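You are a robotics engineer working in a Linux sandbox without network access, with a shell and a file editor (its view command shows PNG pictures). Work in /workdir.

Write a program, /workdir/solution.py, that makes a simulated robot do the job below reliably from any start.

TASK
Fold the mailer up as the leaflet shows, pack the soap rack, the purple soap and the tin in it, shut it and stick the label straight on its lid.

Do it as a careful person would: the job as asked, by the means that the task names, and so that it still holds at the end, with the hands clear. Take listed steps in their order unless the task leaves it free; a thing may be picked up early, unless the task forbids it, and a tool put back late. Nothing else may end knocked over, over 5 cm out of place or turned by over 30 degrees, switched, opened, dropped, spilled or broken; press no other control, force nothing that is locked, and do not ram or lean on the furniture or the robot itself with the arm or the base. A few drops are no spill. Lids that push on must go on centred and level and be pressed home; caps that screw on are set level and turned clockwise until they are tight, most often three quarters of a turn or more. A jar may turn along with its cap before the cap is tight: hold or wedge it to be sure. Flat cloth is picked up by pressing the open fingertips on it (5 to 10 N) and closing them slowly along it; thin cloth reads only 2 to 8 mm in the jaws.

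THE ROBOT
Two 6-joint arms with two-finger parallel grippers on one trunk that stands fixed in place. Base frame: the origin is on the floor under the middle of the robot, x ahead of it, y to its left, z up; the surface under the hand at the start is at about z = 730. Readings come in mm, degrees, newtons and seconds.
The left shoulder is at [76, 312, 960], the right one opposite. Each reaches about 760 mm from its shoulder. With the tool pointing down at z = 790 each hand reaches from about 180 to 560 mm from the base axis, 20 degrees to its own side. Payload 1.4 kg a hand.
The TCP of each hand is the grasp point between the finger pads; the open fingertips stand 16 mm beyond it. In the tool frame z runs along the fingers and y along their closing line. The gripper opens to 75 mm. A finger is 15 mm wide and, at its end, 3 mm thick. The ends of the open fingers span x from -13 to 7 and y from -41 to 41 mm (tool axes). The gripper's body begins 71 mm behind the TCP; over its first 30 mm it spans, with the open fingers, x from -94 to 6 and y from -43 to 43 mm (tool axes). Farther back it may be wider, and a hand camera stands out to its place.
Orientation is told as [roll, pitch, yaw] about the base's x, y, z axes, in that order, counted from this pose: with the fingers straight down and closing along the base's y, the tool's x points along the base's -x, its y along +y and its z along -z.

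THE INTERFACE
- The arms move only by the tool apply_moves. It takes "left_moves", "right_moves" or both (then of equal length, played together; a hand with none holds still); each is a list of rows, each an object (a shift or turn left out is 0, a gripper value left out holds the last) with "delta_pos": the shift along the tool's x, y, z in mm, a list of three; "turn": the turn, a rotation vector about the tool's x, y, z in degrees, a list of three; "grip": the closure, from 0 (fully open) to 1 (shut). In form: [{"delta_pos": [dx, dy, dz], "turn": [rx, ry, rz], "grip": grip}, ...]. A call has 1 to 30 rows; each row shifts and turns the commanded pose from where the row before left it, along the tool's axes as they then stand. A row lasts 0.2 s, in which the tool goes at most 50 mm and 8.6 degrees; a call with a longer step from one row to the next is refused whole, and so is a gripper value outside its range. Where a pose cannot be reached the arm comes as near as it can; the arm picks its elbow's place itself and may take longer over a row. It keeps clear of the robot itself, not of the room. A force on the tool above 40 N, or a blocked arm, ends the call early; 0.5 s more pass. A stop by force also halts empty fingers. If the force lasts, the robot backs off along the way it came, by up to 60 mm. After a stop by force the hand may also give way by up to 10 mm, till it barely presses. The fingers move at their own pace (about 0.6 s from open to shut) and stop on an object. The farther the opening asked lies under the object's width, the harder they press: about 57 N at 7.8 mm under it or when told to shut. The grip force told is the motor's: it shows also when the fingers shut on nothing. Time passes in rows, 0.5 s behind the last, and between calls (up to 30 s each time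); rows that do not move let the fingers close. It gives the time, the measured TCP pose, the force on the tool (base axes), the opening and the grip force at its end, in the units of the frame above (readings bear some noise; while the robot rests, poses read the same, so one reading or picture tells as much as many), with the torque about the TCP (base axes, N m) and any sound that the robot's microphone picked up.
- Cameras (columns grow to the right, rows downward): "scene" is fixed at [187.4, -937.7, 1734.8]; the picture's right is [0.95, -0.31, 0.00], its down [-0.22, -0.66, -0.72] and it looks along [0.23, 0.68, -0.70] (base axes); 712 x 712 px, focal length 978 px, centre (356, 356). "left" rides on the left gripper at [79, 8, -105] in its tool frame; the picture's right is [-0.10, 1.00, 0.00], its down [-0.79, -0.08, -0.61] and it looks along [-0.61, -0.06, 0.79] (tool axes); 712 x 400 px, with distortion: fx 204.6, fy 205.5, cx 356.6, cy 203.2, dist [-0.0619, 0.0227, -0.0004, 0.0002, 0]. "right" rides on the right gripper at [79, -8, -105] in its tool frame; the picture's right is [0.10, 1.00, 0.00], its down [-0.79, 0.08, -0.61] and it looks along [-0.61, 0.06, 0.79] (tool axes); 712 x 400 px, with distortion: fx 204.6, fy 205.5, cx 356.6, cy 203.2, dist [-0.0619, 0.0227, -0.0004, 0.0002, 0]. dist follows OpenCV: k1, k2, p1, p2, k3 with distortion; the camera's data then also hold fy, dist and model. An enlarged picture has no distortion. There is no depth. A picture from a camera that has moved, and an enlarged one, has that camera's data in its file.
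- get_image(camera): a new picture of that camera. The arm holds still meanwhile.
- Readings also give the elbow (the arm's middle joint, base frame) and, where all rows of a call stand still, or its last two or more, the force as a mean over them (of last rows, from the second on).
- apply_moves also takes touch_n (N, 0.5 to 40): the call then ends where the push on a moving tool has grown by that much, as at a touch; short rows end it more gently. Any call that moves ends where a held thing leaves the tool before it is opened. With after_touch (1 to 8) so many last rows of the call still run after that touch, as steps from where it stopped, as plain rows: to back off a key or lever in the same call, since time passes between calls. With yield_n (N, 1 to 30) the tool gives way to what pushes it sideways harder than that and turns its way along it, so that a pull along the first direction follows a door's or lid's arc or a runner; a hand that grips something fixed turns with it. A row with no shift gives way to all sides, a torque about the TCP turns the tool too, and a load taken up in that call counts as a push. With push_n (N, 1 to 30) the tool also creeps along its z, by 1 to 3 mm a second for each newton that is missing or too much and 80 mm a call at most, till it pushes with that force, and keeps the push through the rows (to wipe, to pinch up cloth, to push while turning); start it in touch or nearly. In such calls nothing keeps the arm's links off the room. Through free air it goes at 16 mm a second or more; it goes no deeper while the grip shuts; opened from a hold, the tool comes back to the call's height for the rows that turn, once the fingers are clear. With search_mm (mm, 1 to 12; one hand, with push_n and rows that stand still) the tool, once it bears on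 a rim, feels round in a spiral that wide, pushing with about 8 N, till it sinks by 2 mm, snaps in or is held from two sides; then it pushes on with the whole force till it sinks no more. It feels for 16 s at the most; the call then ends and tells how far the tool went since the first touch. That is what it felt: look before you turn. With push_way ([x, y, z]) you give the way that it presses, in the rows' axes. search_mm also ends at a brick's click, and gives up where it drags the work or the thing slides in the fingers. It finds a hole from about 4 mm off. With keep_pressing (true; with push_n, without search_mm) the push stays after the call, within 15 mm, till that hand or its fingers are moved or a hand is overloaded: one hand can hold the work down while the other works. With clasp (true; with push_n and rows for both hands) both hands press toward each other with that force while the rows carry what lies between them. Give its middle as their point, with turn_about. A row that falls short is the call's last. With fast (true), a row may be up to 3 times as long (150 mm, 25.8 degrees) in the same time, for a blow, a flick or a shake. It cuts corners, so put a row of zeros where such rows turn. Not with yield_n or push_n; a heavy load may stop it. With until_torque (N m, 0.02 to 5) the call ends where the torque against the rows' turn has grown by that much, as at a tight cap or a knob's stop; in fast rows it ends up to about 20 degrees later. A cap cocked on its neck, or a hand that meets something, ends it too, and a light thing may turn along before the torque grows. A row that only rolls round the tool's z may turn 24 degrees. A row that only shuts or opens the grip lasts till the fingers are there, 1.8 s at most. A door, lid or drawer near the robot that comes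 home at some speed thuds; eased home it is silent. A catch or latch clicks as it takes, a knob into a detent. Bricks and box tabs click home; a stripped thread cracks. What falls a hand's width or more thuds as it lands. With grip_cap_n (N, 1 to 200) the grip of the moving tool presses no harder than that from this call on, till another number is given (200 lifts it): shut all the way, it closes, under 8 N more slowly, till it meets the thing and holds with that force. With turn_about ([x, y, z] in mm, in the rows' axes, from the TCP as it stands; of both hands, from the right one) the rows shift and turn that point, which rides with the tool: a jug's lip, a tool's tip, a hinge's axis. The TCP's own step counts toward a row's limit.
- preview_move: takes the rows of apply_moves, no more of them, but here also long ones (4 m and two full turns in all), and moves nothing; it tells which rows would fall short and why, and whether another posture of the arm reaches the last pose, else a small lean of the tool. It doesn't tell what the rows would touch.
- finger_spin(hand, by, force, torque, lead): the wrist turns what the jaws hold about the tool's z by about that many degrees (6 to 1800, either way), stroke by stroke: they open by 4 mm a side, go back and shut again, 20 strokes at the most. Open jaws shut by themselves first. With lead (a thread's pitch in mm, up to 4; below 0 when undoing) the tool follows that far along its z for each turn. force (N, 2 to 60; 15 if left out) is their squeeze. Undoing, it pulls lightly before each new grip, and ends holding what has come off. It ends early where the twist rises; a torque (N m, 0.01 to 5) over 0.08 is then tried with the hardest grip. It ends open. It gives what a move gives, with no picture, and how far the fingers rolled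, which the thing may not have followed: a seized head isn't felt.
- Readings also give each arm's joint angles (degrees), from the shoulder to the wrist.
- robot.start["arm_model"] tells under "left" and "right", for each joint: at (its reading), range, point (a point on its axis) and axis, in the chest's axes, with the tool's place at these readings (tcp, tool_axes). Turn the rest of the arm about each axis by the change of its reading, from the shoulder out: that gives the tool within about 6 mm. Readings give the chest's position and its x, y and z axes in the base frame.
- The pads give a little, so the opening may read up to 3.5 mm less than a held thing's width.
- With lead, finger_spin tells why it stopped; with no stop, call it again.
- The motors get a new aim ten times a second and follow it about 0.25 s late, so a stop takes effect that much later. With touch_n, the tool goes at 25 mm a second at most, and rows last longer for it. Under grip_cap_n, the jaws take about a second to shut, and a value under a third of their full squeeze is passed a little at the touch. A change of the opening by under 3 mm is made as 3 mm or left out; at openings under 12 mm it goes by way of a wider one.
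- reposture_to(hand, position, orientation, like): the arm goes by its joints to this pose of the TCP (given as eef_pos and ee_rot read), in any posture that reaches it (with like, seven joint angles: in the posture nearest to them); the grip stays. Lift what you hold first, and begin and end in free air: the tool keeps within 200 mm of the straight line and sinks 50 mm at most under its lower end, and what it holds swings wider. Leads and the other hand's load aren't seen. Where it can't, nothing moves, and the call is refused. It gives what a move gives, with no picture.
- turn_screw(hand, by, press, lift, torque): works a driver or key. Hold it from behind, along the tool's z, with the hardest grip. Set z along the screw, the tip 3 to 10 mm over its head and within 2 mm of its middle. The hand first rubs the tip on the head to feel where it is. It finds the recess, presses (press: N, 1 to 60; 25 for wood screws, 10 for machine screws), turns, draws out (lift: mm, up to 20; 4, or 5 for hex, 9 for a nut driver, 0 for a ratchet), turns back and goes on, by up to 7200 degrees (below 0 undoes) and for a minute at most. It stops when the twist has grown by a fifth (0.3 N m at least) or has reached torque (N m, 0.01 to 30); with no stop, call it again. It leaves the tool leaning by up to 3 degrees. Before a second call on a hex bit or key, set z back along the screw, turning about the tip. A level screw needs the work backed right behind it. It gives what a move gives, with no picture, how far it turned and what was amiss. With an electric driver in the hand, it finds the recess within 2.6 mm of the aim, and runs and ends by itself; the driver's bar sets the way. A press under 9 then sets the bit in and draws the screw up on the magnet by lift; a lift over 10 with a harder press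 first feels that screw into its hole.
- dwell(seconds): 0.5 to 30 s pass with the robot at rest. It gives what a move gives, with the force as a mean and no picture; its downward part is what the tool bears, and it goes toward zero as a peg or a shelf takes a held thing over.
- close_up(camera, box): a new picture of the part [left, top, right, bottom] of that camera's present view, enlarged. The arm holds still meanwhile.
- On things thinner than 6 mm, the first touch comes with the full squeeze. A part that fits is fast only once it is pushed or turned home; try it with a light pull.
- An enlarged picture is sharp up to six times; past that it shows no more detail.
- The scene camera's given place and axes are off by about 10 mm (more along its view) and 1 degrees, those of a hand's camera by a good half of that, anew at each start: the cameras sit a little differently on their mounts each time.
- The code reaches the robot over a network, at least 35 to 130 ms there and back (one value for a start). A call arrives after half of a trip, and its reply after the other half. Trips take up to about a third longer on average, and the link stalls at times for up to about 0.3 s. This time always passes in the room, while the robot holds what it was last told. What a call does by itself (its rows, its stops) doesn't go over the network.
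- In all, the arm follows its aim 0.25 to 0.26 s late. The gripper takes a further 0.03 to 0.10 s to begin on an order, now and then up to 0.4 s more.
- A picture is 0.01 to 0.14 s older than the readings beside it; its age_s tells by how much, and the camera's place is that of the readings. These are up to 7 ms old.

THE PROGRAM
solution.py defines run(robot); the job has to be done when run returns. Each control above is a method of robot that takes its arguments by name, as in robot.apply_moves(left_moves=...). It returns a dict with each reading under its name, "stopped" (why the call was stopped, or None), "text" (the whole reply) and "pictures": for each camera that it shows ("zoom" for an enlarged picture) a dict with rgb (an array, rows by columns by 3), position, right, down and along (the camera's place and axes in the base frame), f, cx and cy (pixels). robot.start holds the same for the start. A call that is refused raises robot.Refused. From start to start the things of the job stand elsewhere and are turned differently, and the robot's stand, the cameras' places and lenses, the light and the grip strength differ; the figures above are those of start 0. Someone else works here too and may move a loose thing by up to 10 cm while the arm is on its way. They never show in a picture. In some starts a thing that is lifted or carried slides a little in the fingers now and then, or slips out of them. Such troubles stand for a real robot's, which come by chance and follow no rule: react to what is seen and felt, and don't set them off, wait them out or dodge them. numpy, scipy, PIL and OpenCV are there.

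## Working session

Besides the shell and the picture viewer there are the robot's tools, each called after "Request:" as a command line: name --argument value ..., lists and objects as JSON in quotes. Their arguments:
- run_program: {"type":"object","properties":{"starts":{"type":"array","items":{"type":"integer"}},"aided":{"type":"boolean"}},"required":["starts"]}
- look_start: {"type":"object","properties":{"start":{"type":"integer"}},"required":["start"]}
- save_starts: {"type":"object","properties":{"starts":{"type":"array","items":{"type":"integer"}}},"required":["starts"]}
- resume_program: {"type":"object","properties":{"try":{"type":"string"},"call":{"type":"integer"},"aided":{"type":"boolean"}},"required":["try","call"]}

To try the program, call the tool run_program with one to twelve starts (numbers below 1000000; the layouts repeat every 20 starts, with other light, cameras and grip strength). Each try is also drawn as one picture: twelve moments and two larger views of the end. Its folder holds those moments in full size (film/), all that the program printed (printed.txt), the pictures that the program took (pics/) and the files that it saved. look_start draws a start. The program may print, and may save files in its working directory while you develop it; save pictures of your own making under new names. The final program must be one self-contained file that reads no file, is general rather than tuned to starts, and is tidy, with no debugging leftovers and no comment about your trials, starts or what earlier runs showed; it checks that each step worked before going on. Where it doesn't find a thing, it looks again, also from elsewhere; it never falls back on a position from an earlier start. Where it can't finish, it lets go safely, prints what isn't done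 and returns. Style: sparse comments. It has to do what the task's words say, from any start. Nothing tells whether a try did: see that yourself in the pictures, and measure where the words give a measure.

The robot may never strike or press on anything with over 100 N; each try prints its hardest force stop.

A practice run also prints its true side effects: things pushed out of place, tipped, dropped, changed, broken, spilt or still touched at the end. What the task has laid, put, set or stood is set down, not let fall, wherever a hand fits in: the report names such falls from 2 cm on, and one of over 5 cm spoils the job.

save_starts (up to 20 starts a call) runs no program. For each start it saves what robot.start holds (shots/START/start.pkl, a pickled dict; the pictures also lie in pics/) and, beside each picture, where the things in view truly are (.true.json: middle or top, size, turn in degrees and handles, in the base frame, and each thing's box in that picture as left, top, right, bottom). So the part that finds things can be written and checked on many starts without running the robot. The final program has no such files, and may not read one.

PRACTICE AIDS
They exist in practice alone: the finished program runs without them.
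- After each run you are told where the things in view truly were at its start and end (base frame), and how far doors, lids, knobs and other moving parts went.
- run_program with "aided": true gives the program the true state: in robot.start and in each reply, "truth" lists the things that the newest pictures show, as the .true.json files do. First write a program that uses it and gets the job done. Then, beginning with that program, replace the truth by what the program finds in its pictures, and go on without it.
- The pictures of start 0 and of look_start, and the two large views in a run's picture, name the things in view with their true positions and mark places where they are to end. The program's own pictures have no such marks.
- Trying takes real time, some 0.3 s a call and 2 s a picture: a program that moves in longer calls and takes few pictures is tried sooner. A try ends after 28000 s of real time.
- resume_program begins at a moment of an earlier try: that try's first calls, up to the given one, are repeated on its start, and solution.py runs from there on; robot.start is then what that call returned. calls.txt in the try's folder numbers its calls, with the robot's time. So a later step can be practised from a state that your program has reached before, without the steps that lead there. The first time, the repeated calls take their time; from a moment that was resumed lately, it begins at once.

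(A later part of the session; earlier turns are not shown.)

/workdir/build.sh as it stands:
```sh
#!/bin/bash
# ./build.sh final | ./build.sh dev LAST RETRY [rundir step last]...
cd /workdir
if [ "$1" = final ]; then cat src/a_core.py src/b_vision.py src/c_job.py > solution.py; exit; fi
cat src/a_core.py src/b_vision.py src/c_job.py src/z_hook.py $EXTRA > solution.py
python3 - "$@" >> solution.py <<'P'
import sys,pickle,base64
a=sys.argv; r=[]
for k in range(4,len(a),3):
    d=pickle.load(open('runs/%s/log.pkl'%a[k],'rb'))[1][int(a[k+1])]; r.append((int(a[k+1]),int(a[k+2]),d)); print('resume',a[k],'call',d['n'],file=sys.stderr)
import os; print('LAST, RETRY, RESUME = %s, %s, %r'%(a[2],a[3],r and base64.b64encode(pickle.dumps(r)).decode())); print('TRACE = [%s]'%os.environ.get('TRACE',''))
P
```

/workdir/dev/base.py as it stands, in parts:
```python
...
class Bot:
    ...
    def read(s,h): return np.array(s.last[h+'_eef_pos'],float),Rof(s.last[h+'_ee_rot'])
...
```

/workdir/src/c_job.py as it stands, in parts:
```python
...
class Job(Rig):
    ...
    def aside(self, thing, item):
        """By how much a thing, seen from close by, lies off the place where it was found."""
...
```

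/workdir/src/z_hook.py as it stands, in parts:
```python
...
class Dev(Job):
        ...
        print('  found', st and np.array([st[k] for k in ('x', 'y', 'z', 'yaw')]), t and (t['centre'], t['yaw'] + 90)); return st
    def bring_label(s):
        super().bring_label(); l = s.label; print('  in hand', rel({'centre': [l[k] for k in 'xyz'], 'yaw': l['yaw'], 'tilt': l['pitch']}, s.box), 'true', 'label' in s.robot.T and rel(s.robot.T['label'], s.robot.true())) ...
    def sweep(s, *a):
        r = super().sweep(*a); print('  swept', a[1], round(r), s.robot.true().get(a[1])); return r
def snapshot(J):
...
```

Request:
run_program --starts '[610012,102,31,36,39,117,28,7]' --aided true

```text
start 610012: the program crashed; ended at 195 s after 109 calls; force stops 0; side effects: sp box front is still touched; picture: runs/091_start610012/film.png
truly, at the start (base frame, mm): mailer middle [468.0, -43.0, 731.0], turned -87.0 degrees; soap rack middle [541.0, 250.0, 750.0], turned -94.0 degrees; mailer inside top [472.0, -43.0, 733.0], turned -87.0 degrees; purple soap middle [371.0, 252.0, 750.0], turned -87.0 degrees; tin middle [456.0, 251.0, 750.0], turned -101.0 degrees; label middle [453.0, -390.0, 806.0], turned -90.0 degrees; mailer right front ear middle [395.0, -147.0, 731.0], turned to -0.0 degrees (shut 90.0, open 0.0); mailer front wall middle [388.0, -47.0, 731.0], turned to -0.0 degrees (shut 90.0, open 0.0); mailer right outer wall middle [475.0, -161.0, 731.0], turned to -0.0 degrees (shut 90.0, open 0.0); mailer left front ear middle [384.0, 52.0, 731.0], turned to -0.0 degrees (shut 90.0, open 0.0); mailer right wall top middle [477.0, -198.0, 731.0], turned to -0.0 degrees (shut 90.0, open 0.0); mailer right inner wall middle [479.0, -235.0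, 731.0], turned to -0.0 degrees (shut 90.0, open 0.0); mailer left outer wall middle [461.0, 75.0, 731.0], turned to -0.0 degrees (shut 90.0, open 0.0); mailer right back ear middle [552.0, -138.0, 731.0], turned to 0.0 degrees (shut 90.0, open 0.0); mailer back wall middle [548.0, -38.0, 731.0], turned to -0.0 degrees (shut 90.0, open 0.0); mailer left wall top middle [459.0, 113.0, 731.0], turned to 0.0 degrees (shut 90.0, open 0.0)
truly, at the end (base frame, mm): mailer middle [397.0, -71.0, 732.0], turned -89.0 degrees; soap rack middle [542.0, 250.0, 750.0], turned -94.0 degrees; mailer inside top [401.0, -71.0, 733.0], turned -89.0 degrees; purple soap middle [371.0, 252.0, 750.0], turned -87.0 degrees; tin middle [456.0, 251.0, 750.0], turned -101.0 degrees; label middle [453.0, -390.0, 806.0], turned -90.0 degrees; mailer left front ear middle [349.0, 28.0, 764.0], turned to -1.2 degrees (shut 90.0, open 0.0); mailer front wall middle [351.0, -71.0, 766.0], turned to 88.0 degrees (shut 90.0, open 0.0); mailer right front ear middle [352.0, -171.0, 764.0], turned to -1.2 degrees (shut 90.0, open 0.0); mailer left outer wall middle [395.0, 47.0, 732.0], turned to 0.5 degrees (shut 90.0, open 0.0); mailer left wall top middle [395.0, 85.0, 732.0], turned to 0.1 degrees (shut 90.0, open 0.0); mailer right outer wall middle [399.0, -189.0, 732.0], turned to 0.7 degrees (shut 90.0, open 0.0); mailer left inner wall middle [394.0, 122.0, 733.0], turned to -0.0 degrees (shut 90.0, open 0.0); mailer back wall middle [455.0, -70.0, 764.0], turned to 69.2 degrees (shut 90.0, open 0.0); mailer right back ear middle [456.0, -169.0, 762.0], turned to -1.2 degrees (shut 90.0, open 0.0); mailer right wall top middle [400.0, -227.0, 733.0], turned to 1.2 degrees (shut 90.0,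 open 0.0)
truly, parts that move: mailer right front ear turns from 90 (shut) to 0 (open) degrees: -0 at the start, -9.4 to 0.6 on the way, -1.2 at the end; mailer front wall turns from 90 (shut) to 0 (open) degrees: -0 at the start, -4 to 140.2 on the way, 88 at the end; mailer right outer wall turns from 90 (shut) to 0 (open) degrees: -0 at the start, -2.1 to 2.2 on the way, 0.7 at the end; mailer left front ear turns from 90 (shut) to 0 (open) degrees: -0 at the start, -1.2 to -0 on the way, -1.2 at the end; mailer right wall top turns from 90 (shut) to 0 (open) degrees: -0 at the start, -0 to 1.3 on the way, 1.2 at the end; mailer right inner wall turns from 90 (shut) to 0 (open) degrees: -0 at the start, -0 to 1.2 on the way, 1.2 at the end; mailer left outer wall turns from 90 (shut) to 0 (open) degrees: -0 at the start, -1.9 to 0.5 on the way, 0.5 at the end; mailer right back ear turns from 90 (shut) to 0 (open) degrees: 0 at the start, -3.4 to 0 on the way, -1.2 at the end
  [37] q0.99 d+5,-1,-0.3
0 [37] 74s finding the blank: 468,-43,3 t0
  [39] q0.98 d+5,-1,-0.3
  [49] q0.85 d+3,-4,-0.5
1 [49] 93s  the blank to the edge: 309,-70,-1 t0
2 [58] 112s picking the blank up: 295,-68,5 t13 LW24 L4
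3 [65] 129s aking it in both hands: 419,-64,35 t28
  [105] q0.80 d+5,-2,-1.0 BW71/69 L-26/-24
4 [105] 188s he front and back wall: 397,-71,1 t0 BW69 L-24
5 [109] 194s the left front ear: 397,-71,1 t0 BW69
Traceback (most recent call last):
  File "solution.py", line 1603, in run
    if RETRY: J.work(first)
              ~~~~~~^^^^^^^
  File "solution.py", line 1491, in work
    step()
    ~~~~^^
  File "solution.py", line 1594, in g
    try: f()
         ~^^
  File "solution.py", line 1047, in ear
    self.sweep(hand, name, shape, finger, -25, 152 if end > 0 else 162, 3, leeway=17)
    ~~~~~~~~~~^^^^^^^^^^^^^^^^^^^^^^^^^^^^^^^^^^^^^^^^^^^^^^^^^^^^^^^^^^^^^^^^^^^^^^^
TypeError: Dev.sweep() got an unexpected keyword argument 'leeway'

start 102: the program crashed; ended at 194 s after 107 calls; force stops 0; side effects: sp box front is still touched; picture: runs/091_start102/film.png
truly, at the start (base frame, mm): mailer middle [404.0, -31.0, 731.0], turned -61.0 degrees; soap rack middle [529.0, 230.0, 750.0], turned -105.0 degrees; mailer inside top [408.0, -29.0, 733.0], turned -61.0 degrees; purple soap middle [363.0, 267.0, 750.0], turned -98.0 degrees; tin middle [446.0, 249.0, 750.0], turned -112.0 degrees; label middle [453.0, -390.0, 806.0], turned -90.0 degrees; mailer front wall middle [335.0, -70.0, 731.0], turned to -0.0 degrees (shut 90.0, open 0.0); mailer right front ear middle [385.0, -157.0, 731.0], turned to -0.0 degrees (shut 90.0, open 0.0); mailer left front ear middle [287.0, 18.0, 731.0], turned to -0.0 degrees (shut 90.0, open 0.0); mailer right outer wall middle [462.0, -134.0, 731.0], turned to -0.0 degrees (shut 90.0, open 0.0); mailer right wall top middle [480.0, -167.0, 731.0], turned to -0.0 degrees (shut 90.0, open 0.0); mailer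 left outer wall middle [347.0, 72.0, 731.0], turned to -0.0 degrees (shut 90.0, open 0.0); mailer left inner wall middle [310.0, 137.0, 731.0], turned to 0.0 degrees (shut 90.0, open 0.0); mailer back wall middle [474.0, 8.0, 731.0], turned to -0.0 degrees (shut 90.0, open 0.0); mailer right inner wall middle [498.0, -199.0, 731.0], turned to -0.0 degrees (shut 90.0, open 0.0); mailer left wall top middle [328.0, 105.0, 731.0], turned to 0.0 degrees (shut 90.0, open 0.0)
truly, at the end (base frame, mm): mailer middle [404.0, -67.0, 733.0], turned -89.0 degrees; soap rack middle [529.0, 230.0, 750.0], turned -105.0 degrees; mailer inside top [408.0, -66.0, 735.0], turned -89.0 degrees; purple soap middle [363.0, 267.0, 750.0], turned -98.0 degrees; tin middle [446.0, 249.0, 750.0], turned -112.0 degrees; label middle [453.0, -390.0, 806.0], turned -90.0 degrees; mailer left front ear middle [355.0, 31.0, 768.0], turned to -1.2 degrees (shut 90.0, open 0.0); mailer right front ear middle [359.0, -168.0, 764.0], turned to -1.2 degrees (shut 90.0, open 0.0); mailer front wall middle [357.0, -68.0, 767.0], turned to 88.2 degrees (shut 90.0, open 0.0); mailer left outer wall middle [401.0, 51.0, 736.0], turned to 0.5 degrees (shut 90.0, open 0.0); mailer left wall top middle [400.0, 89.0, 737.0], turned to 0.1 degrees (shut 90.0, open 0.0); mailer right outer wall middle [406.0, -185.0, 732.0], turned to 1.2 degrees (shut 90.0, open 0.0); mailer left inner wall middle [399.0, 126.0, 738.0], turned to 0.0 degrees (shut 90.0, open 0.0); mailer right back ear middle [463.0, -166.0, 762.0], turned to -1.2 degrees (shut 90.0, open 0.0); mailer back wall middle [462.0, -66.0, 766.0], turned to 69.3 degrees (shut 90.0, open 0.0); mailer right wall top middle [407.0, -222.0, 732.0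], turned to 0.9 degrees (shut 90.0, open 0.0)
truly, parts that move: mailer front wall turns from 90 (shut) to 0 (open) degrees: -0 at the start, -6 to 139.6 on the way, 88.2 at the end; mailer right front ear turns from 90 (shut) to 0 (open) degrees: -0 at the start, -7.9 to 0.3 on the way, -1.2 at the end; mailer left front ear turns from 90 (shut) to 0 (open) degrees: -0 at the start, -1.2 to -0 on the way, -1.2 at the end; mailer right outer wall turns from 90 (shut) to 0 (open) degrees: -0 at the start, -2 to 1.6 on the way, 1.2 at the end; mailer right wall top turns from 90 (shut) to 0 (open) degrees: -0 at the start, -0 to 1 on the way, 0.9 at the end; mailer left outer wall turns from 90 (shut) to 0 (open) degrees: -0 at the start, -1.9 to 0.5 on the way, 0.5 at the end; mailer left inner wall turns from 90 (shut) to 0 (open) degrees: 0 at the start, 0 to 0 on the way, 0 at the end; mailer back wall turns from 90 (shut) to 0 (open) degrees: -0 at the start, -2 to 137.1 on the way, 69.3 at the end
  [37] q0.99 d-2,-5,-0.5
0 [37] 75s finding the blank: 404,-31,29 t0
  [38] q0.98 d-2,-5,-0.5
  [48] q0.93 d-6,-4,-0.5
1 [48] 93s  the blank to the edge: 308,-64,-2 t0
2 [57] 112s picking the blank up: 300,-63,0 t14 L4 LW25
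3 [64] 129s aking it in both hands: 436,-63,33 t28 LW4
  [103] q0.73 d-4,-2,-1.5 BW71/69 L-23/-21
4 [103] 186s he front and back wall: 404,-67,1 t1 BW69 L-21
5 [107] 194s the left front ear: 404,-67,1 t1 BW69
Traceback (most recent call last):
  File "solution.py", line 1603, in run
    if RETRY: J.work(first)
              ~~~~~~^^^^^^^
  File "solution.py", line 1491, in work
    step()
    ~~~~^^
  File "solution.py", line 1594, in g
    try: f()
         ~^^
  File "solution.py", line 1047, in ear
    self.sweep(hand, name, shape, finger, -25, 152 if end > 0 else 162, 3, leeway=17)
    ~~~~~~~~~~^^^^^^^^^^^^^^^^^^^^^^^^^^^^^^^^^^^^^^^^^^^^^^^^^^^^^^^^^^^^^^^^^^^^^^^
TypeError: Dev.sweep() got an unexpected keyword argument 'leeway'

start 31: the program crashed; ended at 189 s after 107 calls; force stops 0; side effects: sp box front is still touched; picture: runs/091_start31/film.png
truly, at the start (base frame, mm): mailer middle [404.0, -81.0, 731.0], turned -92.0 degrees; soap rack middle [545.0, 254.0, 750.0], turned -89.0 degrees; mailer inside top [408.0, -82.0, 733.0], turned -92.0 degrees; purple soap middle [375.0, 242.0, 750.0], turned -82.0 degrees; tin middle [460.0, 248.0, 750.0], turned -96.0 degrees; label middle [453.0, -390.0, 806.0], turned -90.0 degrees; mailer front wall middle [324.0, -79.0, 731.0], turned to -0.0 degrees (shut 90.0, open 0.0); mailer right front ear middle [322.0, -178.0, 731.0], turned to -0.0 degrees (shut 90.0, open 0.0); mailer left front ear middle [329.0, 21.0, 731.0], turned to -0.0 degrees (shut 90.0, open 0.0); mailer left inner wall middle [411.0, 111.0, 731.0], turned to -0.0 degrees (shut 90.0, open 0.0); mailer right outer wall middle [399.0, -199.0, 731.0], turned to -0.0 degrees (shut 90.0, open 0.0); mailer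 left wall top middle [409.0, 74.0, 731.0], turned to -0.0 degrees (shut 90.0, open 0.0); mailer left outer wall middle [408.0, 36.0, 731.0], turned to -0.0 degrees (shut 90.0, open 0.0); mailer right wall top middle [398.0, -237.0, 731.0], turned to -0.0 degrees (shut 90.0, open 0.0); order board middle [460.0, 248.0, 736.0], turned -86.0 degrees; mailer back wall middle [484.0, -84.0, 731.0], turned to -0.0 degrees (shut 90.0, open 0.0)
truly, at the end (base frame, mm): mailer middle [410.0, -63.0, 733.0], turned -88.0 degrees; soap rack middle [545.0, 254.0, 750.0], turned -89.0 degrees; mailer inside top [414.0, -63.0, 734.0], turned -88.0 degrees; purple soap middle [375.0, 242.0, 750.0], turned -82.0 degrees; tin middle [460.0, 248.0, 750.0], turned -96.0 degrees; label middle [453.0, -390.0, 806.0], turned -90.0 degrees; mailer left front ear middle [360.0, 34.0, 767.0], turned to -1.2 degrees (shut 90.0, open 0.0); mailer right front ear middle [366.0, -165.0, 764.0], turned to -1.2 degrees (shut 90.0, open 0.0); mailer front wall middle [363.0, -65.0, 767.0], turned to 87.5 degrees (shut 90.0, open 0.0); mailer left outer wall middle [406.0, 55.0, 735.0], turned to 0.5 degrees (shut 90.0, open 0.0); mailer left wall top middle [405.0, 93.0, 735.0], turned to 0.1 degrees (shut 90.0, open 0.0); mailer right outer wall middle [414.0, -181.0, 732.0], turned to 0.9 degrees (shut 90.0, open 0.0); mailer left inner wall middle [404.0, 129.0, 736.0], turned to 0.0 degrees (shut 90.0, open 0.0); mailer right back ear middle [472.0, -161.0, 762.0], turned to -1.4 degrees (shut 90.0, open 0.0); mailer back wall middle [468.0, -62.0, 765.0], turned to 68.6 degrees (shut 90.0, open 0.0); mailer left back ear middle [465.0, 38.0, 764.0], turned to -1.4 degrees (shut 90.0, open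 0.0)
truly, parts that move: mailer front wall turns from 90 (shut) to 0 (open) degrees: -0 at the start, -7.7 to 139.7 on the way, 87.5 at the end; mailer right front ear turns from 90 (shut) to 0 (open) degrees: -0 at the start, -8.2 to 1.4 on the way, -1.2 at the end; mailer left front ear turns from 90 (shut) to 0 (open) degrees: -0 at the start, -1.2 to -0 on the way, -1.2 at the end; mailer left inner wall turns from 90 (shut) to 0 (open) degrees: -0 at the start, -0 to -0 on the way, 0 at the end; mailer right outer wall turns from 90 (shut) to 0 (open) degrees: -0 at the start, -2.2 to 1.5 on the way, 0.9 at the end; mailer left wall top turns from 90 (shut) to 0 (open) degrees: -0 at the start, -0 to 0.1 on the way, 0.1 at the end; mailer left outer wall turns from 90 (shut) to 0 (open) degrees: -0 at the start, -1.9 to 0.5 on the way, 0.5 at the end; mailer right wall top turns from 90 (shut) to 0 (open) degrees: -0 at the start, -0 to 0.8 on the way, 0.7 at the end
  [37] q1.00 d-9,-7,-1.1
0 [37] 74s finding the blank: 404,-81,-2 t0
  [38] q0.99 d-9,-7,-1.1
  [48] q0.88 d-11,-7,-1.2
1 [48] 91s  the blank to the edge: 310,-77,0 t0
2 [57] 109s picking the blank up: 296,-74,5 t14 LW25 L6
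3 [64] 126s aking it in both hands: 436,-62,36 t28
  [104] q0.70 d-9,-7,-2.2 BW69/69 L-22/-21
4 [104] 183s he front and back wall: 410,-63,2 t1 BW69 L-21
5 [107] 189s the left front ear: 410,-63,2 t1 BW69
Traceback (most recent call last):
  File "solution.py", line 1603, in run
    if RETRY: J.work(first)
              ~~~~~~^^^^^^^
  File "solution.py", line 1491, in work
    step()
    ~~~~^^
  File "solution.py", line 1594, in g
    try: f()
         ~^^
  File "solution.py", line 1047, in ear
    self.sweep(hand, name, shape, finger, -25, 152 if end > 0 else 162, 3, leeway=17)
    ~~~~~~~~~~^^^^^^^^^^^^^^^^^^^^^^^^^^^^^^^^^^^^^^^^^^^^^^^^^^^^^^^^^^^^^^^^^^^^^^^
TypeError: Dev.sweep() got an unexpected keyword argument 'leeway'

start 36: the program crashed; ended at 209 s after 123 calls; force stops 1, the hardest at 40 N; side effects: sp box front is still touched; picture: runs/091_start36/film.png
truly, at the start (base frame, mm): mailer middle [390.0, -91.0, 731.0], turned -113.0 degrees; soap rack middle [544.0, 270.0, 750.0], turned -86.0 degrees; mailer inside top [394.0, -93.0, 733.0], turned -113.0 degrees; purple soap middle [376.0, 249.0, 750.0], turned -79.0 degrees; tin middle [460.0, 259.0, 750.0], turned -93.0 degrees; label middle [451.0, -392.0, 806.0], turned -88.0 degrees; mailer right front ear middle [279.0, -152.0, 731.0], turned to -0.0 degrees (shut 90.0, open 0.0); mailer front wall middle [317.0, -60.0, 731.0], turned to -0.0 degrees (shut 90.0, open 0.0); mailer right outer wall middle [344.0, -200.0, 731.0], turned to -0.0 degrees (shut 90.0, open 0.0); mailer right wall top middle [329.0, -235.0, 731.0], turned to -0.0 degrees (shut 90.0, open 0.0); mailer right inner wall middle [315.0, -269.0, 731.0], turned to -0.0 degrees (shut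 90.0, open 0.0); mailer right back ear middle [423.0, -213.0, 731.0], turned to 0.0 degrees (shut 90.0, open 0.0); mailer back wall middle [464.0, -122.0, 731.0], turned to -0.0 degrees (shut 90.0, open 0.0); mailer left front ear middle [357.0, 31.0, 731.0], turned to -0.0 degrees (shut 90.0, open 0.0); mailer left outer wall middle [436.0, 18.0, 731.0], turned to -0.0 degrees (shut 90.0, open 0.0); mailer left back ear middle [501.0, -30.0, 731.0], turned to 0.0 degrees (shut 90.0, open 0.0)
truly, at the end (base frame, mm): mailer middle [407.0, -68.0, 732.0], turned -88.0 degrees; soap rack middle [544.0, 270.0, 750.0], turned -86.0 degrees; mailer inside top [411.0, -68.0, 734.0], turned -88.0 degrees; purple soap middle [376.0, 249.0, 750.0], turned -79.0 degrees; tin middle [460.0, 259.0, 750.0], turned -93.0 degrees; label middle [451.0, -392.0, 806.0], turned -88.0 degrees; mailer left front ear middle [356.0, 30.0, 766.0], turned to -1.4 degrees (shut 90.0, open 0.0); mailer front wall middle [360.0, -70.0, 766.0], turned to 88.1 degrees (shut 90.0, open 0.0); mailer right front ear middle [364.0, -170.0, 764.0], turned to -1.1 degrees (shut 90.0, open 0.0); mailer left outer wall middle [402.0, 50.0, 734.0], turned to 0.6 degrees (shut 90.0, open 0.0); mailer left wall top middle [401.0, 88.0, 735.0], turned to 0.3 degrees (shut 90.0, open 0.0); mailer right outer wall middle [411.0, -186.0, 732.0], turned to 0.8 degrees (shut 90.0, open 0.0); mailer left inner wall middle [400.0, 125.0, 736.0], turned to 0.1 degrees (shut 90.0, open 0.0); mailer back wall middle [464.0, -66.0, 765.0], turned to 70.2 degrees (shut 90.0, open 0.0); mailer right back ear middle [467.0, -166.0, 762.0], turned to -1.2 degrees (shut 90.0, open 0.0); mailer left back ear middle [460.0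, 34.0, 764.0], turned to -1.2 degrees (shut 90.0, open 0.0)
truly, parts that move: mailer right front ear turns from 90 (shut) to 0 (open) degrees: -0 at the start, -7.7 to 0.1 on the way, -1.1 at the end; mailer front wall turns from 90 (shut) to 0 (open) degrees: -0 at the start, -6.9 to 139.6 on the way, 88.1 at the end; mailer right outer wall turns from 90 (shut) to 0 (open) degrees: -0 at the start, -2 to 0.9 on the way, 0.8 at the end; mailer right wall top turns from 90 (shut) to 0 (open) degrees: -0 at the start, -0 to 1.2 on the way, 1 at the end; mailer right inner wall turns from 90 (shut) to 0 (open) degrees: -0 at the start, -0 to 0.9 on the way, 0.9 at the end; mailer right back ear turns from 90 (shut) to 0 (open) degrees: 0 at the start, -1.2 to 0 on the way, -1.2 at the end; mailer back wall turns from 90 (shut) to 0 (open) degrees: -0 at the start, -2.2 to 138.6 on the way, 70.2 at the end; mailer left front ear turns from 90 (shut) to 0 (open) degrees: -0 at the start, -1.4 to -0 on the way, -1.4 at the end
  [3] anchor left
  [38] q0.95 d-9,-5,-1.7
0 [38] 73s finding the blank: 390,-91,-23 t0
  [39] q0.95 d-9,-5,-1.7
  [45] STOP stopped in row 4 (left hand): the force on the tool passed its limit a
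  !! Setback stopped in row 4 (left hand): the force on the tool passed its limit at 40 N (the readings are from after the stop); the commanded pose is now the measured one
1 [45] 81s  the blank to the edge: 390,-91,-23 t0
  [55] q0.96 d-9,-4,-1.6
  [65] q0.89 d-9,-5,-1.6
1 [65] 115s  the blank to the edge: 308,-83,-1 t0
2 [73] 132s picking the blank up: 306,-83,0 t15 LW24 L4
3 [80] 148s aking it in both hands: 439,-58,32 t29
  [119] q0.79 d-8,-5,-2.4 BW71/70 L-23/-22
4 [119] 202s he front and back wall: 407,-68,2 t1 BW70 L-22
5 [123] 209s the left front ear: 407,-68,2 t1 BW70
Traceback (most recent call last):
  File "solution.py", line 1603, in run
    if RETRY: J.work(first)
              ~~~~~~^^^^^^^
  File "solution.py", line 1491, in work
    step()
    ~~~~^^
  File "solution.py", line 1594, in g
    try: f()
         ~^^
  File "solution.py", line 1047, in ear
    self.sweep(hand, name, shape, finger, -25, 152 if end > 0 else 162, 3, leeway=17)
    ~~~~~~~~~~^^^^^^^^^^^^^^^^^^^^^^^^^^^^^^^^^^^^^^^^^^^^^^^^^^^^^^^^^^^^^^^^^^^^^^^
TypeError: Dev.sweep() got an unexpected keyword argument 'leeway'

start 39: the program crashed; ended at 190 s after 106 calls; force stops 0; side effects: sp box front is still touched; picture: runs/091_start39/film.png
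truly, at the start (base frame, mm): mailer middle [466.0, -96.0, 731.0], turned -93.0 degrees; soap rack middle [545.0, 260.0, 750.0], turned -93.0 degrees; mailer inside top [470.0, -96.0, 733.0], turned -93.0 degrees; purple soap middle [375.0, 260.0, 750.0], turned -86.0 degrees; tin middle [460.0, 260.0, 750.0], turned -100.0 degrees; label middle [463.0, -400.0, 806.0], turned -77.0 degrees; mailer front wall middle [387.0, -92.0, 731.0], turned to -0.0 degrees (shut 90.0, open 0.0); mailer right front ear middle [384.0, -192.0, 731.0], turned to -0.0 degrees (shut 90.0, open 0.0); mailer left front ear middle [392.0, 7.0, 731.0], turned to -0.0 degrees (shut 90.0, open 0.0); mailer right outer wall middle [461.0, -214.0, 731.0], turned to -0.0 degrees (shut 90.0, open 0.0); mailer left outer wall middle [472.0, 22.0, 731.0], turned to -0.0 degrees (shut 90.0, open 0.0); mailer right wall top middle [459.0, -252.0, 731.0], turned to -0.0 degrees (shut 90.0, open 0.0); order board middle [460.0, 260.0, 736.0], turned -90.0 degrees; mailer left wall top middle [473.0, 60.0, 731.0], turned to -0.0 degrees (shut 90.0, open 0.0); mailer right inner wall middle [458.0, -288.0, 731.0], turned to -0.0 degrees (shut 90.0, open 0.0); mailer left inner wall middle [475.0, 97.0, 731.0], turned to -0.0 degrees (shut 90.0, open 0.0)
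truly, at the end (base frame, mm): mailer middle [391.0, -72.0, 732.0], turned -90.0 degrees; soap rack middle [545.0, 260.0, 750.0], turned -93.0 degrees; mailer inside top [395.0, -72.0, 733.0], turned -90.0 degrees; purple soap middle [375.0, 260.0, 750.0], turned -86.0 degrees; tin middle [460.0, 260.0, 750.0], turned -100.0 degrees; label middle [463.0, -400.0, 806.0], turned -77.0 degrees; mailer left front ear middle [344.0, 27.0, 764.0], turned to -1.2 degrees (shut 90.0, open 0.0); mailer front wall middle [345.0, -72.0, 766.0], turned to 88.8 degrees (shut 90.0, open 0.0); mailer right front ear middle [346.0, -172.0, 764.0], turned to -1.2 degrees (shut 90.0, open 0.0); mailer left outer wall middle [391.0, 46.0, 732.0], turned to 0.6 degrees (shut 90.0, open 0.0); mailer left wall top middle [390.0, 84.0, 732.0], turned to 0.5 degrees (shut 90.0, open 0.0); mailer right outer wall middle [392.0, -190.0, 732.0], turned to 0.1 degrees (shut 90.0, open 0.0); mailer left inner wall middle [390.0, 121.0, 733.0], turned to 0.4 degrees (shut 90.0, open 0.0); mailer back wall middle [450.0, -72.0, 764.0], turned to 67.6 degrees (shut 90.0, open 0.0); mailer right back ear middle [450.0, -171.0, 762.0], turned to -0.3 degrees (shut 90.0, open 0.0); mailer left back ear middle [449.0, 28.0, 762.0], turned to -0.3 degrees (shut 90.0, open 0.0)
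truly, parts that move: mailer front wall turns from 90 (shut) to 0 (open) degrees: -0 at the start, -7.4 to 141 on the way, 88.8 at the end; mailer right front ear turns from 90 (shut) to 0 (open) degrees: -0 at the start, -11.5 to -0 on the way, -1.2 at the end; mailer left front ear turns from 90 (shut) to 0 (open) degrees: -0 at the start, -1.2 to -0 on the way, -1.2 at the end; mailer right outer wall turns from 90 (shut) to 0 (open) degrees: -0 at the start, -1.8 to 0.7 on the way, 0.1 at the end; mailer left outer wall turns from 90 (shut) to 0 (open) degrees: -0 at the start, -1.8 to 0.6 on the way, 0.6 at the end; mailer right wall top turns from 90 (shut) to 0 (open) degrees: -0 at the start, -0 to 1.2 on the way, 1 at the end; mailer left wall top turns from 90 (shut) to 0 (open) degrees: -0 at the start, -0 to 0.5 on the way, 0.5 at the end; mailer right inner wall turns from 90 (shut) to 0 (open) degrees: -0 at the start, -0 to 1 on the way, 1 at the end
  [37] q0.99 d+9,-3,+0.1
0 [37] 74s finding the blank: 466,-96,-3 t0
  [39] q0.99 d+10,-2,+0.2
  [49] q0.90 d+6,-5,-0.6
1 [49] 93s  the blank to the edge: 309,-81,-1 t0
2 [57] 111s picking the blank up: 302,-81,1 t14 LW25
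3 [64] 128s aking it in both hands: 419,-64,31 t29
  [103] q0.80 d+9,-4,-0.3 BW69/68 L-19/-17
4 [103] 184s he front and back wall: 391,-72,0 t0 BW68 L-17
5 [106] 190s the left front ear: 391,-72,0 t0 BW68
Traceback (most recent call last):
  File "solution.py", line 1603, in run
    if RETRY: J.work(first)
              ~~~~~~^^^^^^^
  File "solution.py", line 1491, in work
    step()
    ~~~~^^
  File "solution.py", line 1594, in g
    try: f()
         ~^^
  File "solution.py", line 1047, in ear
    self.sweep(hand, name, shape, finger, -25, 152 if end > 0 else 162, 3, leeway=17)
    ~~~~~~~~~~^^^^^^^^^^^^^^^^^^^^^^^^^^^^^^^^^^^^^^^^^^^^^^^^^^^^^^^^^^^^^^^^^^^^^^^
TypeError: Dev.sweep() got an unexpected keyword argument 'leeway'

start 117: the program crashed; ended at 190 s after 107 calls; force stops 0; side effects: sp box front is still touched; picture: runs/091_start117/film.png
truly, at the start (base frame, mm): mailer middle [456.0, -86.0, 731.0], turned -106.0 degrees; soap rack middle [538.0, 245.0, 750.0], turned -93.0 degrees; mailer inside top [460.0, -87.0, 733.0], turned -106.0 degrees; purple soap middle [368.0, 245.0, 750.0], turned -86.0 degrees; tin middle [453.0, 245.0, 750.0], turned -100.0 degrees; label middle [453.0, -390.0, 806.0], turned -90.0 degrees; mailer right front ear middle [354.0, -161.0, 731.0], turned to -0.0 degrees (shut 90.0, open 0.0); mailer front wall middle [380.0, -64.0, 731.0], turned to -0.0 degrees (shut 90.0, open 0.0); mailer right outer wall middle [424.0, -200.0, 731.0], turned to -0.0 degrees (shut 90.0, open 0.0); mailer right wall top middle [414.0, -236.0, 731.0], turned to -0.0 degrees (shut 90.0, open 0.0); mailer right inner wall middle [404.0, -272.0, 731.0], turned to -0.0 degrees (shut 90.0, open 0.0);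 mailer left front ear middle [408.0, 31.0, 731.0], turned to -0.0 degrees (shut 90.0, open 0.0); mailer right back ear middle [505.0, -203.0, 731.0], turned to 0.0 degrees (shut 90.0, open 0.0); mailer back wall middle [534.0, -108.0, 731.0], turned to -0.0 degrees (shut 90.0, open 0.0); order board middle [453.0, 245.0, 736.0], turned -90.0 degrees; mailer left outer wall middle [488.0, 28.0, 731.0], turned to -0.0 degrees (shut 90.0, open 0.0)
truly, at the end (base frame, mm): mailer middle [407.0, -73.0, 735.0], turned -91.0 degrees; soap rack middle [538.0, 245.0, 750.0], turned -93.0 degrees; mailer inside top [411.0, -73.0, 736.0], turned -91.0 degrees; purple soap middle [368.0, 245.0, 750.0], turned -86.0 degrees; tin middle [453.0, 245.0, 750.0], turned -100.0 degrees; label middle [453.0, -390.0, 806.0], turned -90.0 degrees; mailer left front ear middle [363.0, 26.0, 772.0], turned to -1.1 degrees (shut 90.0, open 0.0); mailer right front ear middle [359.0, -173.0, 764.0], turned to -1.1 degrees (shut 90.0, open 0.0); mailer front wall middle [361.0, -73.0, 769.0], turned to 89.0 degrees (shut 90.0, open 0.0); mailer left outer wall middle [410.0, 45.0, 740.0], turned to 0.5 degrees (shut 90.0, open 0.0); mailer left wall top middle [411.0, 83.0, 742.0], turned to 0.2 degrees (shut 90.0, open 0.0); mailer right outer wall middle [405.0, -191.0, 731.0], turned to 2.3 degrees (shut 90.0, open 0.0); mailer left inner wall middle [411.0, 120.0, 744.0], turned to 0.0 degrees (shut 90.0, open 0.0); mailer right back ear middle [463.0, -175.0, 761.0], turned to -1.2 degrees (shut 90.0, open 0.0); mailer back wall middle [465.0, -75.0, 767.0], turned to 69.4 degrees (shut 90.0, open 0.0); mailer right wall top middle [404.0, -229.0, 732.0], turned to 0.8 degrees (shut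 90.0, open 0.0)
truly, parts that move: mailer right front ear turns from 90 (shut) to 0 (open) degrees: -0 at the start, -8.4 to -0 on the way, -1.1 at the end; mailer front wall turns from 90 (shut) to 0 (open) degrees: -0 at the start, -6.8 to 139.7 on the way, 89 at the end; mailer right outer wall turns from 90 (shut) to 0 (open) degrees: -0 at the start, -1.7 to 2.8 on the way, 2.3 at the end; mailer right wall top turns from 90 (shut) to 0 (open) degrees: -0 at the start, -0 to 1.3 on the way, 0.8 at the end; mailer right inner wall turns from 90 (shut) to 0 (open) degrees: -0 at the start, -0 to 0.9 on the way, 0.9 at the end; mailer left front ear turns from 90 (shut) to 0 (open) degrees: -0 at the start, -1.1 to -0 on the way, -1.1 at the end; mailer right back ear turns from 90 (shut) to 0 (open) degrees: 0 at the start, -1.2 to 0 on the way, -1.2 at the end; mailer back wall turns from 90 (shut) to 0 (open) degrees: -0 at the start, -1.8 to 120.2 on the way, 69.4 at the end
  [37] q0.99 d-6,+7,+1.3
0 [37] 74s finding the blank: 456,-86,-16 t0
  [38] q0.99 d-6,+7,+1.3
  [48] q0.88 d-9,+1,+1.4
1 [48] 92s  the blank to the edge: 308,-80,-2 t0
2 [57] 110s picking the blank up: 303,-78,0 t13 LW25 L4
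3 [64] 127s aking it in both hands: 439,-72,29 t29
  [103] q0.62 d-6,+4,-0.0 BW72/69 L-22/-20
4 [103] 183s he front and back wall: 407,-73,-1 t3 BW69 L-20
5 [107] 190s the left front ear: 407,-73,-1 t2 BW69
Traceback (most recent call last):
  File "solution.py", line 1603, in run
    if RETRY: J.work(first)
              ~~~~~~^^^^^^^
  File "solution.py", line 1491, in work
    step()
    ~~~~^^
  File "solution.py", line 1594, in g
    try: f()
         ~^^
  File "solution.py", line 1047, in ear
    self.sweep(hand, name, shape, finger, -25, 152 if end > 0 else 162, 3, leeway=17)
    ~~~~~~~~~~^^^^^^^^^^^^^^^^^^^^^^^^^^^^^^^^^^^^^^^^^^^^^^^^^^^^^^^^^^^^^^^^^^^^^^^
TypeError: Dev.sweep() got an unexpected keyword argument 'leeway'

start 28: the program crashed; ended at 191 s after 107 calls; force stops 0; side effects: sp box front is still touched; picture: runs/091_start28/film.png
truly, at the start (base frame, mm): mailer middle [418.0, -85.0, 731.0], turned -84.0 degrees; soap rack middle [563.0, 266.0, 750.0], turned -88.0 degrees; mailer inside top [422.0, -85.0, 733.0], turned -84.0 degrees; purple soap middle [394.0, 252.0, 750.0], turned -81.0 degrees; tin middle [479.0, 259.0, 750.0], turned -95.0 degrees; label middle [437.0, -385.0, 806.0], turned -100.0 degrees; mailer front wall middle [339.0, -94.0, 731.0], turned to -0.0 degrees (shut 90.0, open 0.0); mailer left inner wall middle [397.0, 106.0, 731.0], turned to -0.0 degrees (shut 90.0, open 0.0); mailer right front ear middle [351.0, -193.0, 731.0], turned to -0.0 degrees (shut 90.0, open 0.0); mailer left wall top middle [401.0, 70.0, 731.0], turned to -0.0 degrees (shut 90.0, open 0.0); mailer left front ear middle [329.0, 5.0, 731.0], turned to -0.0 degrees (shut 90.0, open 0.0); mailer left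 outer wall middle [405.0, 32.0, 731.0], turned to -0.0 degrees (shut 90.0, open 0.0); order board middle [479.0, 259.0, 736.0], turned -85.0 degrees; mailer right outer wall middle [431.0, -203.0, 731.0], turned to -0.0 degrees (shut 90.0, open 0.0); mailer right wall top middle [435.0, -240.0, 731.0], turned to -0.0 degrees (shut 90.0, open 0.0); mailer left back ear middle [485.0, 22.0, 731.0], turned to 0.0 degrees (shut 90.0, open 0.0)
truly, at the end (base frame, mm): mailer middle [399.0, -79.0, 732.0], turned -91.0 degrees; soap rack middle [563.0, 266.0, 750.0], turned -88.0 degrees; mailer inside top [403.0, -79.0, 733.0], turned -91.0 degrees; purple soap middle [394.0, 252.0, 750.0], turned -81.0 degrees; tin middle [479.0, 259.0, 750.0], turned -95.0 degrees; label middle [437.0, -385.0, 806.0], turned -100.0 degrees; mailer left front ear middle [354.0, 22.0, 764.0], turned to -1.2 degrees (shut 90.0, open 0.0); mailer front wall middle [353.0, -78.0, 766.0], turned to 88.7 degrees (shut 90.0, open 0.0); mailer right front ear middle [351.0, -178.0, 764.0], turned to -1.2 degrees (shut 90.0, open 0.0); mailer left outer wall middle [401.0, 39.0, 732.0], turned to 0.6 degrees (shut 90.0, open 0.0); mailer left wall top middle [402.0, 77.0, 732.0], turned to 0.1 degrees (shut 90.0, open 0.0); mailer right outer wall middle [398.0, -197.0, 732.0], turned to 0.7 degrees (shut 90.0, open 0.0); mailer left inner wall middle [402.0, 114.0, 733.0], turned to 0.0 degrees (shut 90.0, open 0.0); mailer back wall middle [457.0, -80.0, 764.0], turned to 68.8 degrees (shut 90.0, open 0.0); mailer right back ear middle [456.0, -179.0, 762.0], turned to -1.3 degrees (shut 90.0, open 0.0); mailer right wall top middle [397.0, -235.0, 732.0], turned to 0.9 degrees (shut 90.0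, open 0.0)
truly, parts that move: mailer front wall turns from 90 (shut) to 0 (open) degrees: -0 at the start, -6.1 to 140.1 on the way, 88.7 at the end; mailer left inner wall turns from 90 (shut) to 0 (open) degrees: -0 at the start, -0 to -0 on the way, 0 at the end; mailer right front ear turns from 90 (shut) to 0 (open) degrees: -0 at the start, -9.3 to 0.1 on the way, -1.2 at the end; mailer left wall top turns from 90 (shut) to 0 (open) degrees: -0 at the start, -0 to 0.1 on the way, 0.1 at the end; mailer left front ear turns from 90 (shut) to 0 (open) degrees: -0 at the start, -1.2 to -0 on the way, -1.2 at the end; mailer left outer wall turns from 90 (shut) to 0 (open) degrees: -0 at the start, -1.6 to 0.6 on the way, 0.6 at the end; mailer right outer wall turns from 90 (shut) to 0 (open) degrees: -0 at the start, -1.6 to 0.7 on the way, 0.7 at the end; mailer right wall top turns from 90 (shut) to 0 (open) degrees: -0 at the start, -0 to 1.3 on the way, 0.9 at the end
  [37] q0.99 d+3,+6,+1.2
0 [37] 75s finding the blank: 418,-85,6 t0
  [38] q0.99 d+2,+6,+1.2
  [48] q0.89 d-0,+3,+0.9
1 [48] 92s  the blank to the edge: 309,-87,-1 t0
2 [57] 111s picking the blank up: 303,-86,1 t13 LW25 L5
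3 [64] 128s aking it in both hands: 430,-74,30 t29
  [103] q0.78 d+2,+6,+0.9 BW71/69 L-23/-21
4 [103] 185s he front and back wall: 399,-79,-1 t0 BW69 L-21
5 [107] 191s the left front ear: 399,-79,-1 t0 BW69
Traceback (most recent call last):
  File "solution.py", line 1603, in run
    if RETRY: J.work(first)
              ~~~~~~^^^^^^^
  File "solution.py", line 1491, in work
    step()
    ~~~~^^
  File "solution.py", line 1594, in g
    try: f()
         ~^^
  File "solution.py", line 1047, in ear
    self.sweep(hand, name, shape, finger, -25, 152 if end > 0 else 162, 3, leeway=17)
    ~~~~~~~~~~^^^^^^^^^^^^^^^^^^^^^^^^^^^^^^^^^^^^^^^^^^^^^^^^^^^^^^^^^^^^^^^^^^^^^^^
TypeError: Dev.sweep() got an unexpected keyword argument 'leeway'

start 7: the program crashed; ended at 183 s after 108 calls; force stops 0; side effects: sp box front is still touched; picture: runs/091_start7/film.png
truly, at the start (base frame, mm): mailer middle [374.0, -87.0, 731.0], turned -58.0 degrees; soap rack middle [539.0, 243.0, 750.0], turned -97.0 degrees; mailer inside top [378.0, -85.0, 733.0], turned -58.0 degrees; purple soap middle [369.0, 256.0, 750.0], turned -90.0 degrees; tin middle [454.0, 250.0, 750.0], turned -104.0 degrees; label middle [451.0, -395.0, 806.0], turned -88.0 degrees; order board middle [454.0, 250.0, 736.0], turned -94.0 degrees; mailer left inner wall middle [273.0, 77.0, 731.0], turned to -0.0 degrees (shut 90.0, open 0.0); mailer front wall middle [306.0, -128.0, 731.0], turned to -0.0 degrees (shut 90.0, open 0.0); mailer left back ear middle [389.0, 39.0, 731.0], turned to 0.0 degrees (shut 90.0, open 0.0); mailer left lid wing middle [457.0, 78.0, 731.0], turned to 0.0 degrees (shut 90.0, open 0.0); mailer left wall top middle [293.0, 46.0, 731.0], turned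 to -0.0 degrees (shut 90.0, open 0.0); mailer left front ear middle [255.0, -43.0, 731.0], turned to -0.0 degrees (shut 90.0, open 0.0); mailer left outer wall middle [312.0, 14.0, 731.0], turned to -0.0 degrees (shut 90.0, open 0.0); mailer right front ear middle [360.0, -213.0, 731.0], turned to -0.0 degrees (shut 90.0, open 0.0); mailer right outer wall middle [436.0, -187.0, 731.0], turned to -0.0 degrees (shut 90.0, open 0.0)
truly, at the end (base frame, mm): mailer middle [400.0, -75.0, 732.0], turned -91.0 degrees; soap rack middle [539.0, 243.0, 750.0], turned -97.0 degrees; mailer inside top [404.0, -75.0, 733.0], turned -91.0 degrees; purple soap middle [369.0, 256.0, 750.0], turned -90.0 degrees; tin middle [454.0, 250.0, 750.0], turned -104.0 degrees; label middle [451.0, -395.0, 806.0], turned -88.0 degrees; mailer left front ear middle [354.0, 25.0, 764.0], turned to -1.1 degrees (shut 90.0, open 0.0); mailer front wall middle [353.0, -75.0, 766.0], turned to 89.0 degrees (shut 90.0, open 0.0); mailer right front ear middle [352.0, -175.0, 764.0], turned to -1.1 degrees (shut 90.0, open 0.0); mailer left outer wall middle [401.0, 43.0, 732.0], turned to 0.5 degrees (shut 90.0, open 0.0); mailer left wall top middle [401.0, 80.0, 732.0], turned to 0.0 degrees (shut 90.0, open 0.0); mailer right outer wall middle [399.0, -193.0, 732.0], turned to 0.7 degrees (shut 90.0, open 0.0); mailer left inner wall middle [401.0, 117.0, 733.0], turned to 0.0 degrees (shut 90.0, open 0.0); mailer back wall middle [458.0, -76.0, 764.0], turned to 68.8 degrees (shut 90.0, open 0.0); mailer right back ear middle [456.0, -176.0, 762.0], turned to -1.3 degrees (shut 90.0, open 0.0); mailer right wall top middle [398.0, -231.0, 732.0], turned to 0.8 degrees (shut 90.0, open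 0.0)
truly, parts that move: mailer left inner wall turns from 90 (shut) to 0 (open) degrees: -0 at the start, -0 to -0 on the way, 0 at the end; mailer front wall turns from 90 (shut) to 0 (open) degrees: -0 at the start, -7.8 to 139.8 on the way, 89 at the end; mailer left back ear turns from 90 (shut) to 0 (open) degrees: 0 at the start, -3 to 0 on the way, -1.3 at the end; mailer left lid wing turns from 90 (shut) to 0 (open) degrees: 0 at the start, -12.2 to 25.7 on the way, 0.4 at the end; mailer left wall top turns from 90 (shut) to 0 (open) degrees: -0 at the start, -0 to -0 on the way, 0 at the end; mailer left front ear turns from 90 (shut) to 0 (open) degrees: -0 at the start, -1.1 to -0 on the way, -1.1 at the end; mailer left outer wall turns from 90 (shut) to 0 (open) degrees: -0 at the start, -1.9 to 0.5 on the way, 0.5 at the end; mailer right front ear turns from 90 (shut) to 0 (open) degrees: -0 at the start, -9 to 1.4 on the way, -1.1 at the end
  [37] q0.92 d+2,+1,-0.4
0 [37] 71s finding the blank: 374,-87,32 t0
  [38] q0.93 d+2,+1,-0.5
  [48] q0.90 d-2,+0,-0.2
1 [48] 88s  the blank to the edge: 306,-77,1 t0
2 [58] 106s picking the blank up: 301,-77,3 t13 LW26 L5
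3 [65] 123s aking it in both hands: 440,-67,32 t28
  [104] q0.80 d+1,+3,+0.3 BW70/69 L-25/-23
4 [104] 177s he front and back wall: 400,-75,-1 t0 BW69 L-23
5 [108] 183s the left front ear: 400,-75,-1 t0 BW69
Traceback (most recent call last):
  File "solution.py", line 1603, in run
    if RETRY: J.work(first)
              ~~~~~~^^^^^^^
  File "solution.py", line 1491, in work
    step()
    ~~~~^^
  File "solution.py", line 1594, in g
    try: f()
         ~^^
  File "solution.py", line 1047, in ear
    self.sweep(hand, name, shape, finger, -25, 152 if end > 0 else 162, 3, leeway=17)
    ~~~~~~~~~~^^^^^^^^^^^^^^^^^^^^^^^^^^^^^^^^^^^^^^^^^^^^^^^^^^^^^^^^^^^^^^^^^^^^^^^
TypeError: Dev.sweep() got an unexpected keyword argument 'leeway'
```

```bash
cd /workdir && python3 - <<'E'
p='src/z_hook.py'; s=open(p).read()
s=s.replace("def sweep(s, *a):\n        r = super().sweep(*a)","def sweep(s, *a, **k):\n        r = super().sweep(*a, **k)")
s=s.replace("    def bring_label(s):","    def aside(s, *a):\n        r = super().aside(*a); print('  aside', r); return r\n    def bring_label(s):")
open(p,'w').write(s)
E
grep '^1\.' runs/091_start36/trace.txt | cut -c1-200; sed -n 40,47p runs/091_start36/calls.txt | cut -c1-250; grep '^1\.' runs/080_start36/trace.txt | cut -c1-200
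```

```text
1.40 drag:891 390,-91,-23 t0 l@[66 135 68] e[-2 0 -2] w0.0 f[0 0 2] r@[67 -136 71] e[-1 -1 1] w0.0 f[0 -1 3]
1.42 drag:893 390,-91,-23 t0 l@[67 134 13] e[-1 -1 -2] w0.0 f[1 -1 3] r@[65 -137 16] e[-3 -2 0] w0.0 f[0 -1 4]
1.43 drag:893 390,-91,-23 t0 l@[67 135 13] e[-1 0 -3] w0.0 f[7 -5 -3] r@[70 -134 16] e[2 1 0] w0.0 f[-4 -1 3]
1.44 drag:893 390,-91,-23 t0 l@[71 135 20] e[3 0 4] w0.0 f[0 1 -3] r@[71 -132 18] e[3 3 2] w0.0 f[-3 -2 1]
1.45 drag:894 390,-91,-23 t0 l@[63 135 3] e[-4 0 0] w0.0 f[0 1 0] r@[62 -140 6] e[-5 -4 3] w0.0 f[-2 0 4] STOP
1.46 withdra:1466 390,-91,-23 t0 l@[63 138 4] e[0 3 1] w16.0 f[0 0 0]
1.47 withdra:1468 390,-91,-23 t0 l@[42 139 42] e[1 3 0] w16.0 f[6 -3 -3]
1.48 withdra:1470 390,-91,-23 t0 L-0 l@[45 137 162] e[4 2 6] w16.0 f[0 0 -2]
1.49 withdra:1471 390,-91,-23 t0 L-0 l@[-252 354 223] e[0 1 3] w0.0 f[6 0 2]
1.50 withdra:1466 390,-91,-23 t0 L-0 r@[62 -147 7] e[-1 -7 0] w15.9 f[0 -1 3]
1.51 withdra:1468 390,-91,-23 t0 L-0 r@[43 -141 43] e[2 -2 -2] w16.0 f[5 0 -4]
1.52 withdra:1470 390,-91,-23 t0 L-0 r@[44 -140 158] e[3 -1 2] w16.0 f[0 -1 -4]
1.53 withdra:1471 390,-91,-23 t0 r@[23 -247 219] e[-1 0 -1] w0.0 f[-6 2 -3]
1.54 look:802 390,-91,-23 t0 l@[-36 84 225] e[1 -3 0] w0.0 f[-6 6 -4]
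1.56 drag:891 390,-91,-23 t0 l@[68 135 68] e[0 0 -2] w0.0 f[1 -2 2] r@[67 -134 69] e[-1 1 -1] w0.0 f[1 -1 2]
1.58 drag:893 390,-91,-23 t0 l@[65 134 11] e[-3 -1 -5] w0.0 f[0 -1 2] r@[66 -135 12] e[-2 0 -4] w0.0 f[1 0 3]
1.59 drag:893 390,-91,-23 t0 l@[69 136 17] e[1 1 1] w0.0 f[-1 0 -3] r@[67 -136 13] e[-1 -1 -3] w0.0 f[2 0 -3]
1.60 drag:893 390,-91,-23 t0 l@[70 135 20] e[2 0 4] w0.0 f[7 -4 -2] r@[67 -135 17] e[-1 0 1] w0.0 f[0 0 -4]
1.61 drag:894 390,-91,-23 t0 l@[61 135 2] e[-6 0 -1] w0.0 f[-2 1 9] r@[63 -138 4] e[-5 -2 2] w0.0 f[-2 0 12]
1.62 drag:895 320,-89,0 t0 l@[-69 115 6] e[7 -4 3] w0.0 f[5 -3 0] r@[34 -121 6] e[12 -5 3] w0.0 f[6 -1 2]
1.63 drag:898 308,-83,-1 t0 l@[65 136 62] e[5 1 2] w0.0 f[-1 0 -4] r@[63 -133 61] e[3 2 1] w0.0 f[-1 1 -4]
1.64 look:802 308,-83,-1 t0 L0 r@[-28 -90 226] e[2 0 1] w0.0 f[1 -2 -3]
40 76.1 s apply_moves
41 76.1 s get_image
42 77.6 s apply_moves
43 78.4 s apply_moves
44 79.3 s apply_moves
45 80.7 s apply_moves
46 82.0 s apply_moves
47 83.7 s apply_moves
1.40 drag:875 390,-91,-23 t0 l@[66 136 68] e[-2 1 -2] w0.0 f[0 -1 2] r@[67 -135 71] e[-1 0 1] w0.0 f[0 0 3]
1.42 drag:877 390,-91,-23 t0 l@[67 135 13] e[-1 1 -3] w0.0 f[-1 0 2] r@[66 -137 16] e[-2 -2 0] w0.0 f[0 -2 3]
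1.43 drag:877 390,-91,-23 t0 l@[67 135 13] e[-1 -1 -3] w0.0 f[7 -4 -4] r@[69 -133 16] e[1 1 0] w0.0 f[-4 -3 3]
1.44 drag:877 390,-91,-23 t0 l@[69 136 19] e[1 1 2] w0.0 f[-2 0 -4] r@[68 -134 16] e[0 1 0] w0.0 f[3 0 -2]
1.45 drag:878 390,-91,-23 t0 l@[61 136 2] e[-7 1 -1] w0.0 f[-3 3 6] r@[63 -140 5] e[-5 -4 2] w0.0 f[-2 1 14]
1.46 drag:879 323,-89,1 t0 l@[-67 115 6] e[9 -3 3] w0.0 f[5 -3 1] r@[36 -122 6] e[14 -6 3] w0.0 f[5 -3 2]
1.47 drag:882 309,-82,-1 t0 l@[64 134 63] e[3 -1 3] w0.0 f[-1 0 -4] r@[64 -132 60] e[4 3 0] w0.0 f[-1 1 -4]
1.48 look:789 309,-82,-1 t0 L0 r@[-28 -88 227] e[2 2 2] w0.0 f[0 -3 -3]
```

```bash
cd /workdir && ./build.sh dev 10 1 && grep -n "def sweep" solution.py && python3 -c "exec(open('solution.py').read())"
```

```text
1006:    def sweep(self, hand, name, shape, finger, start, end, seconds, leeway=np.inf):
1573:    def sweep(s, *a, **k):
```

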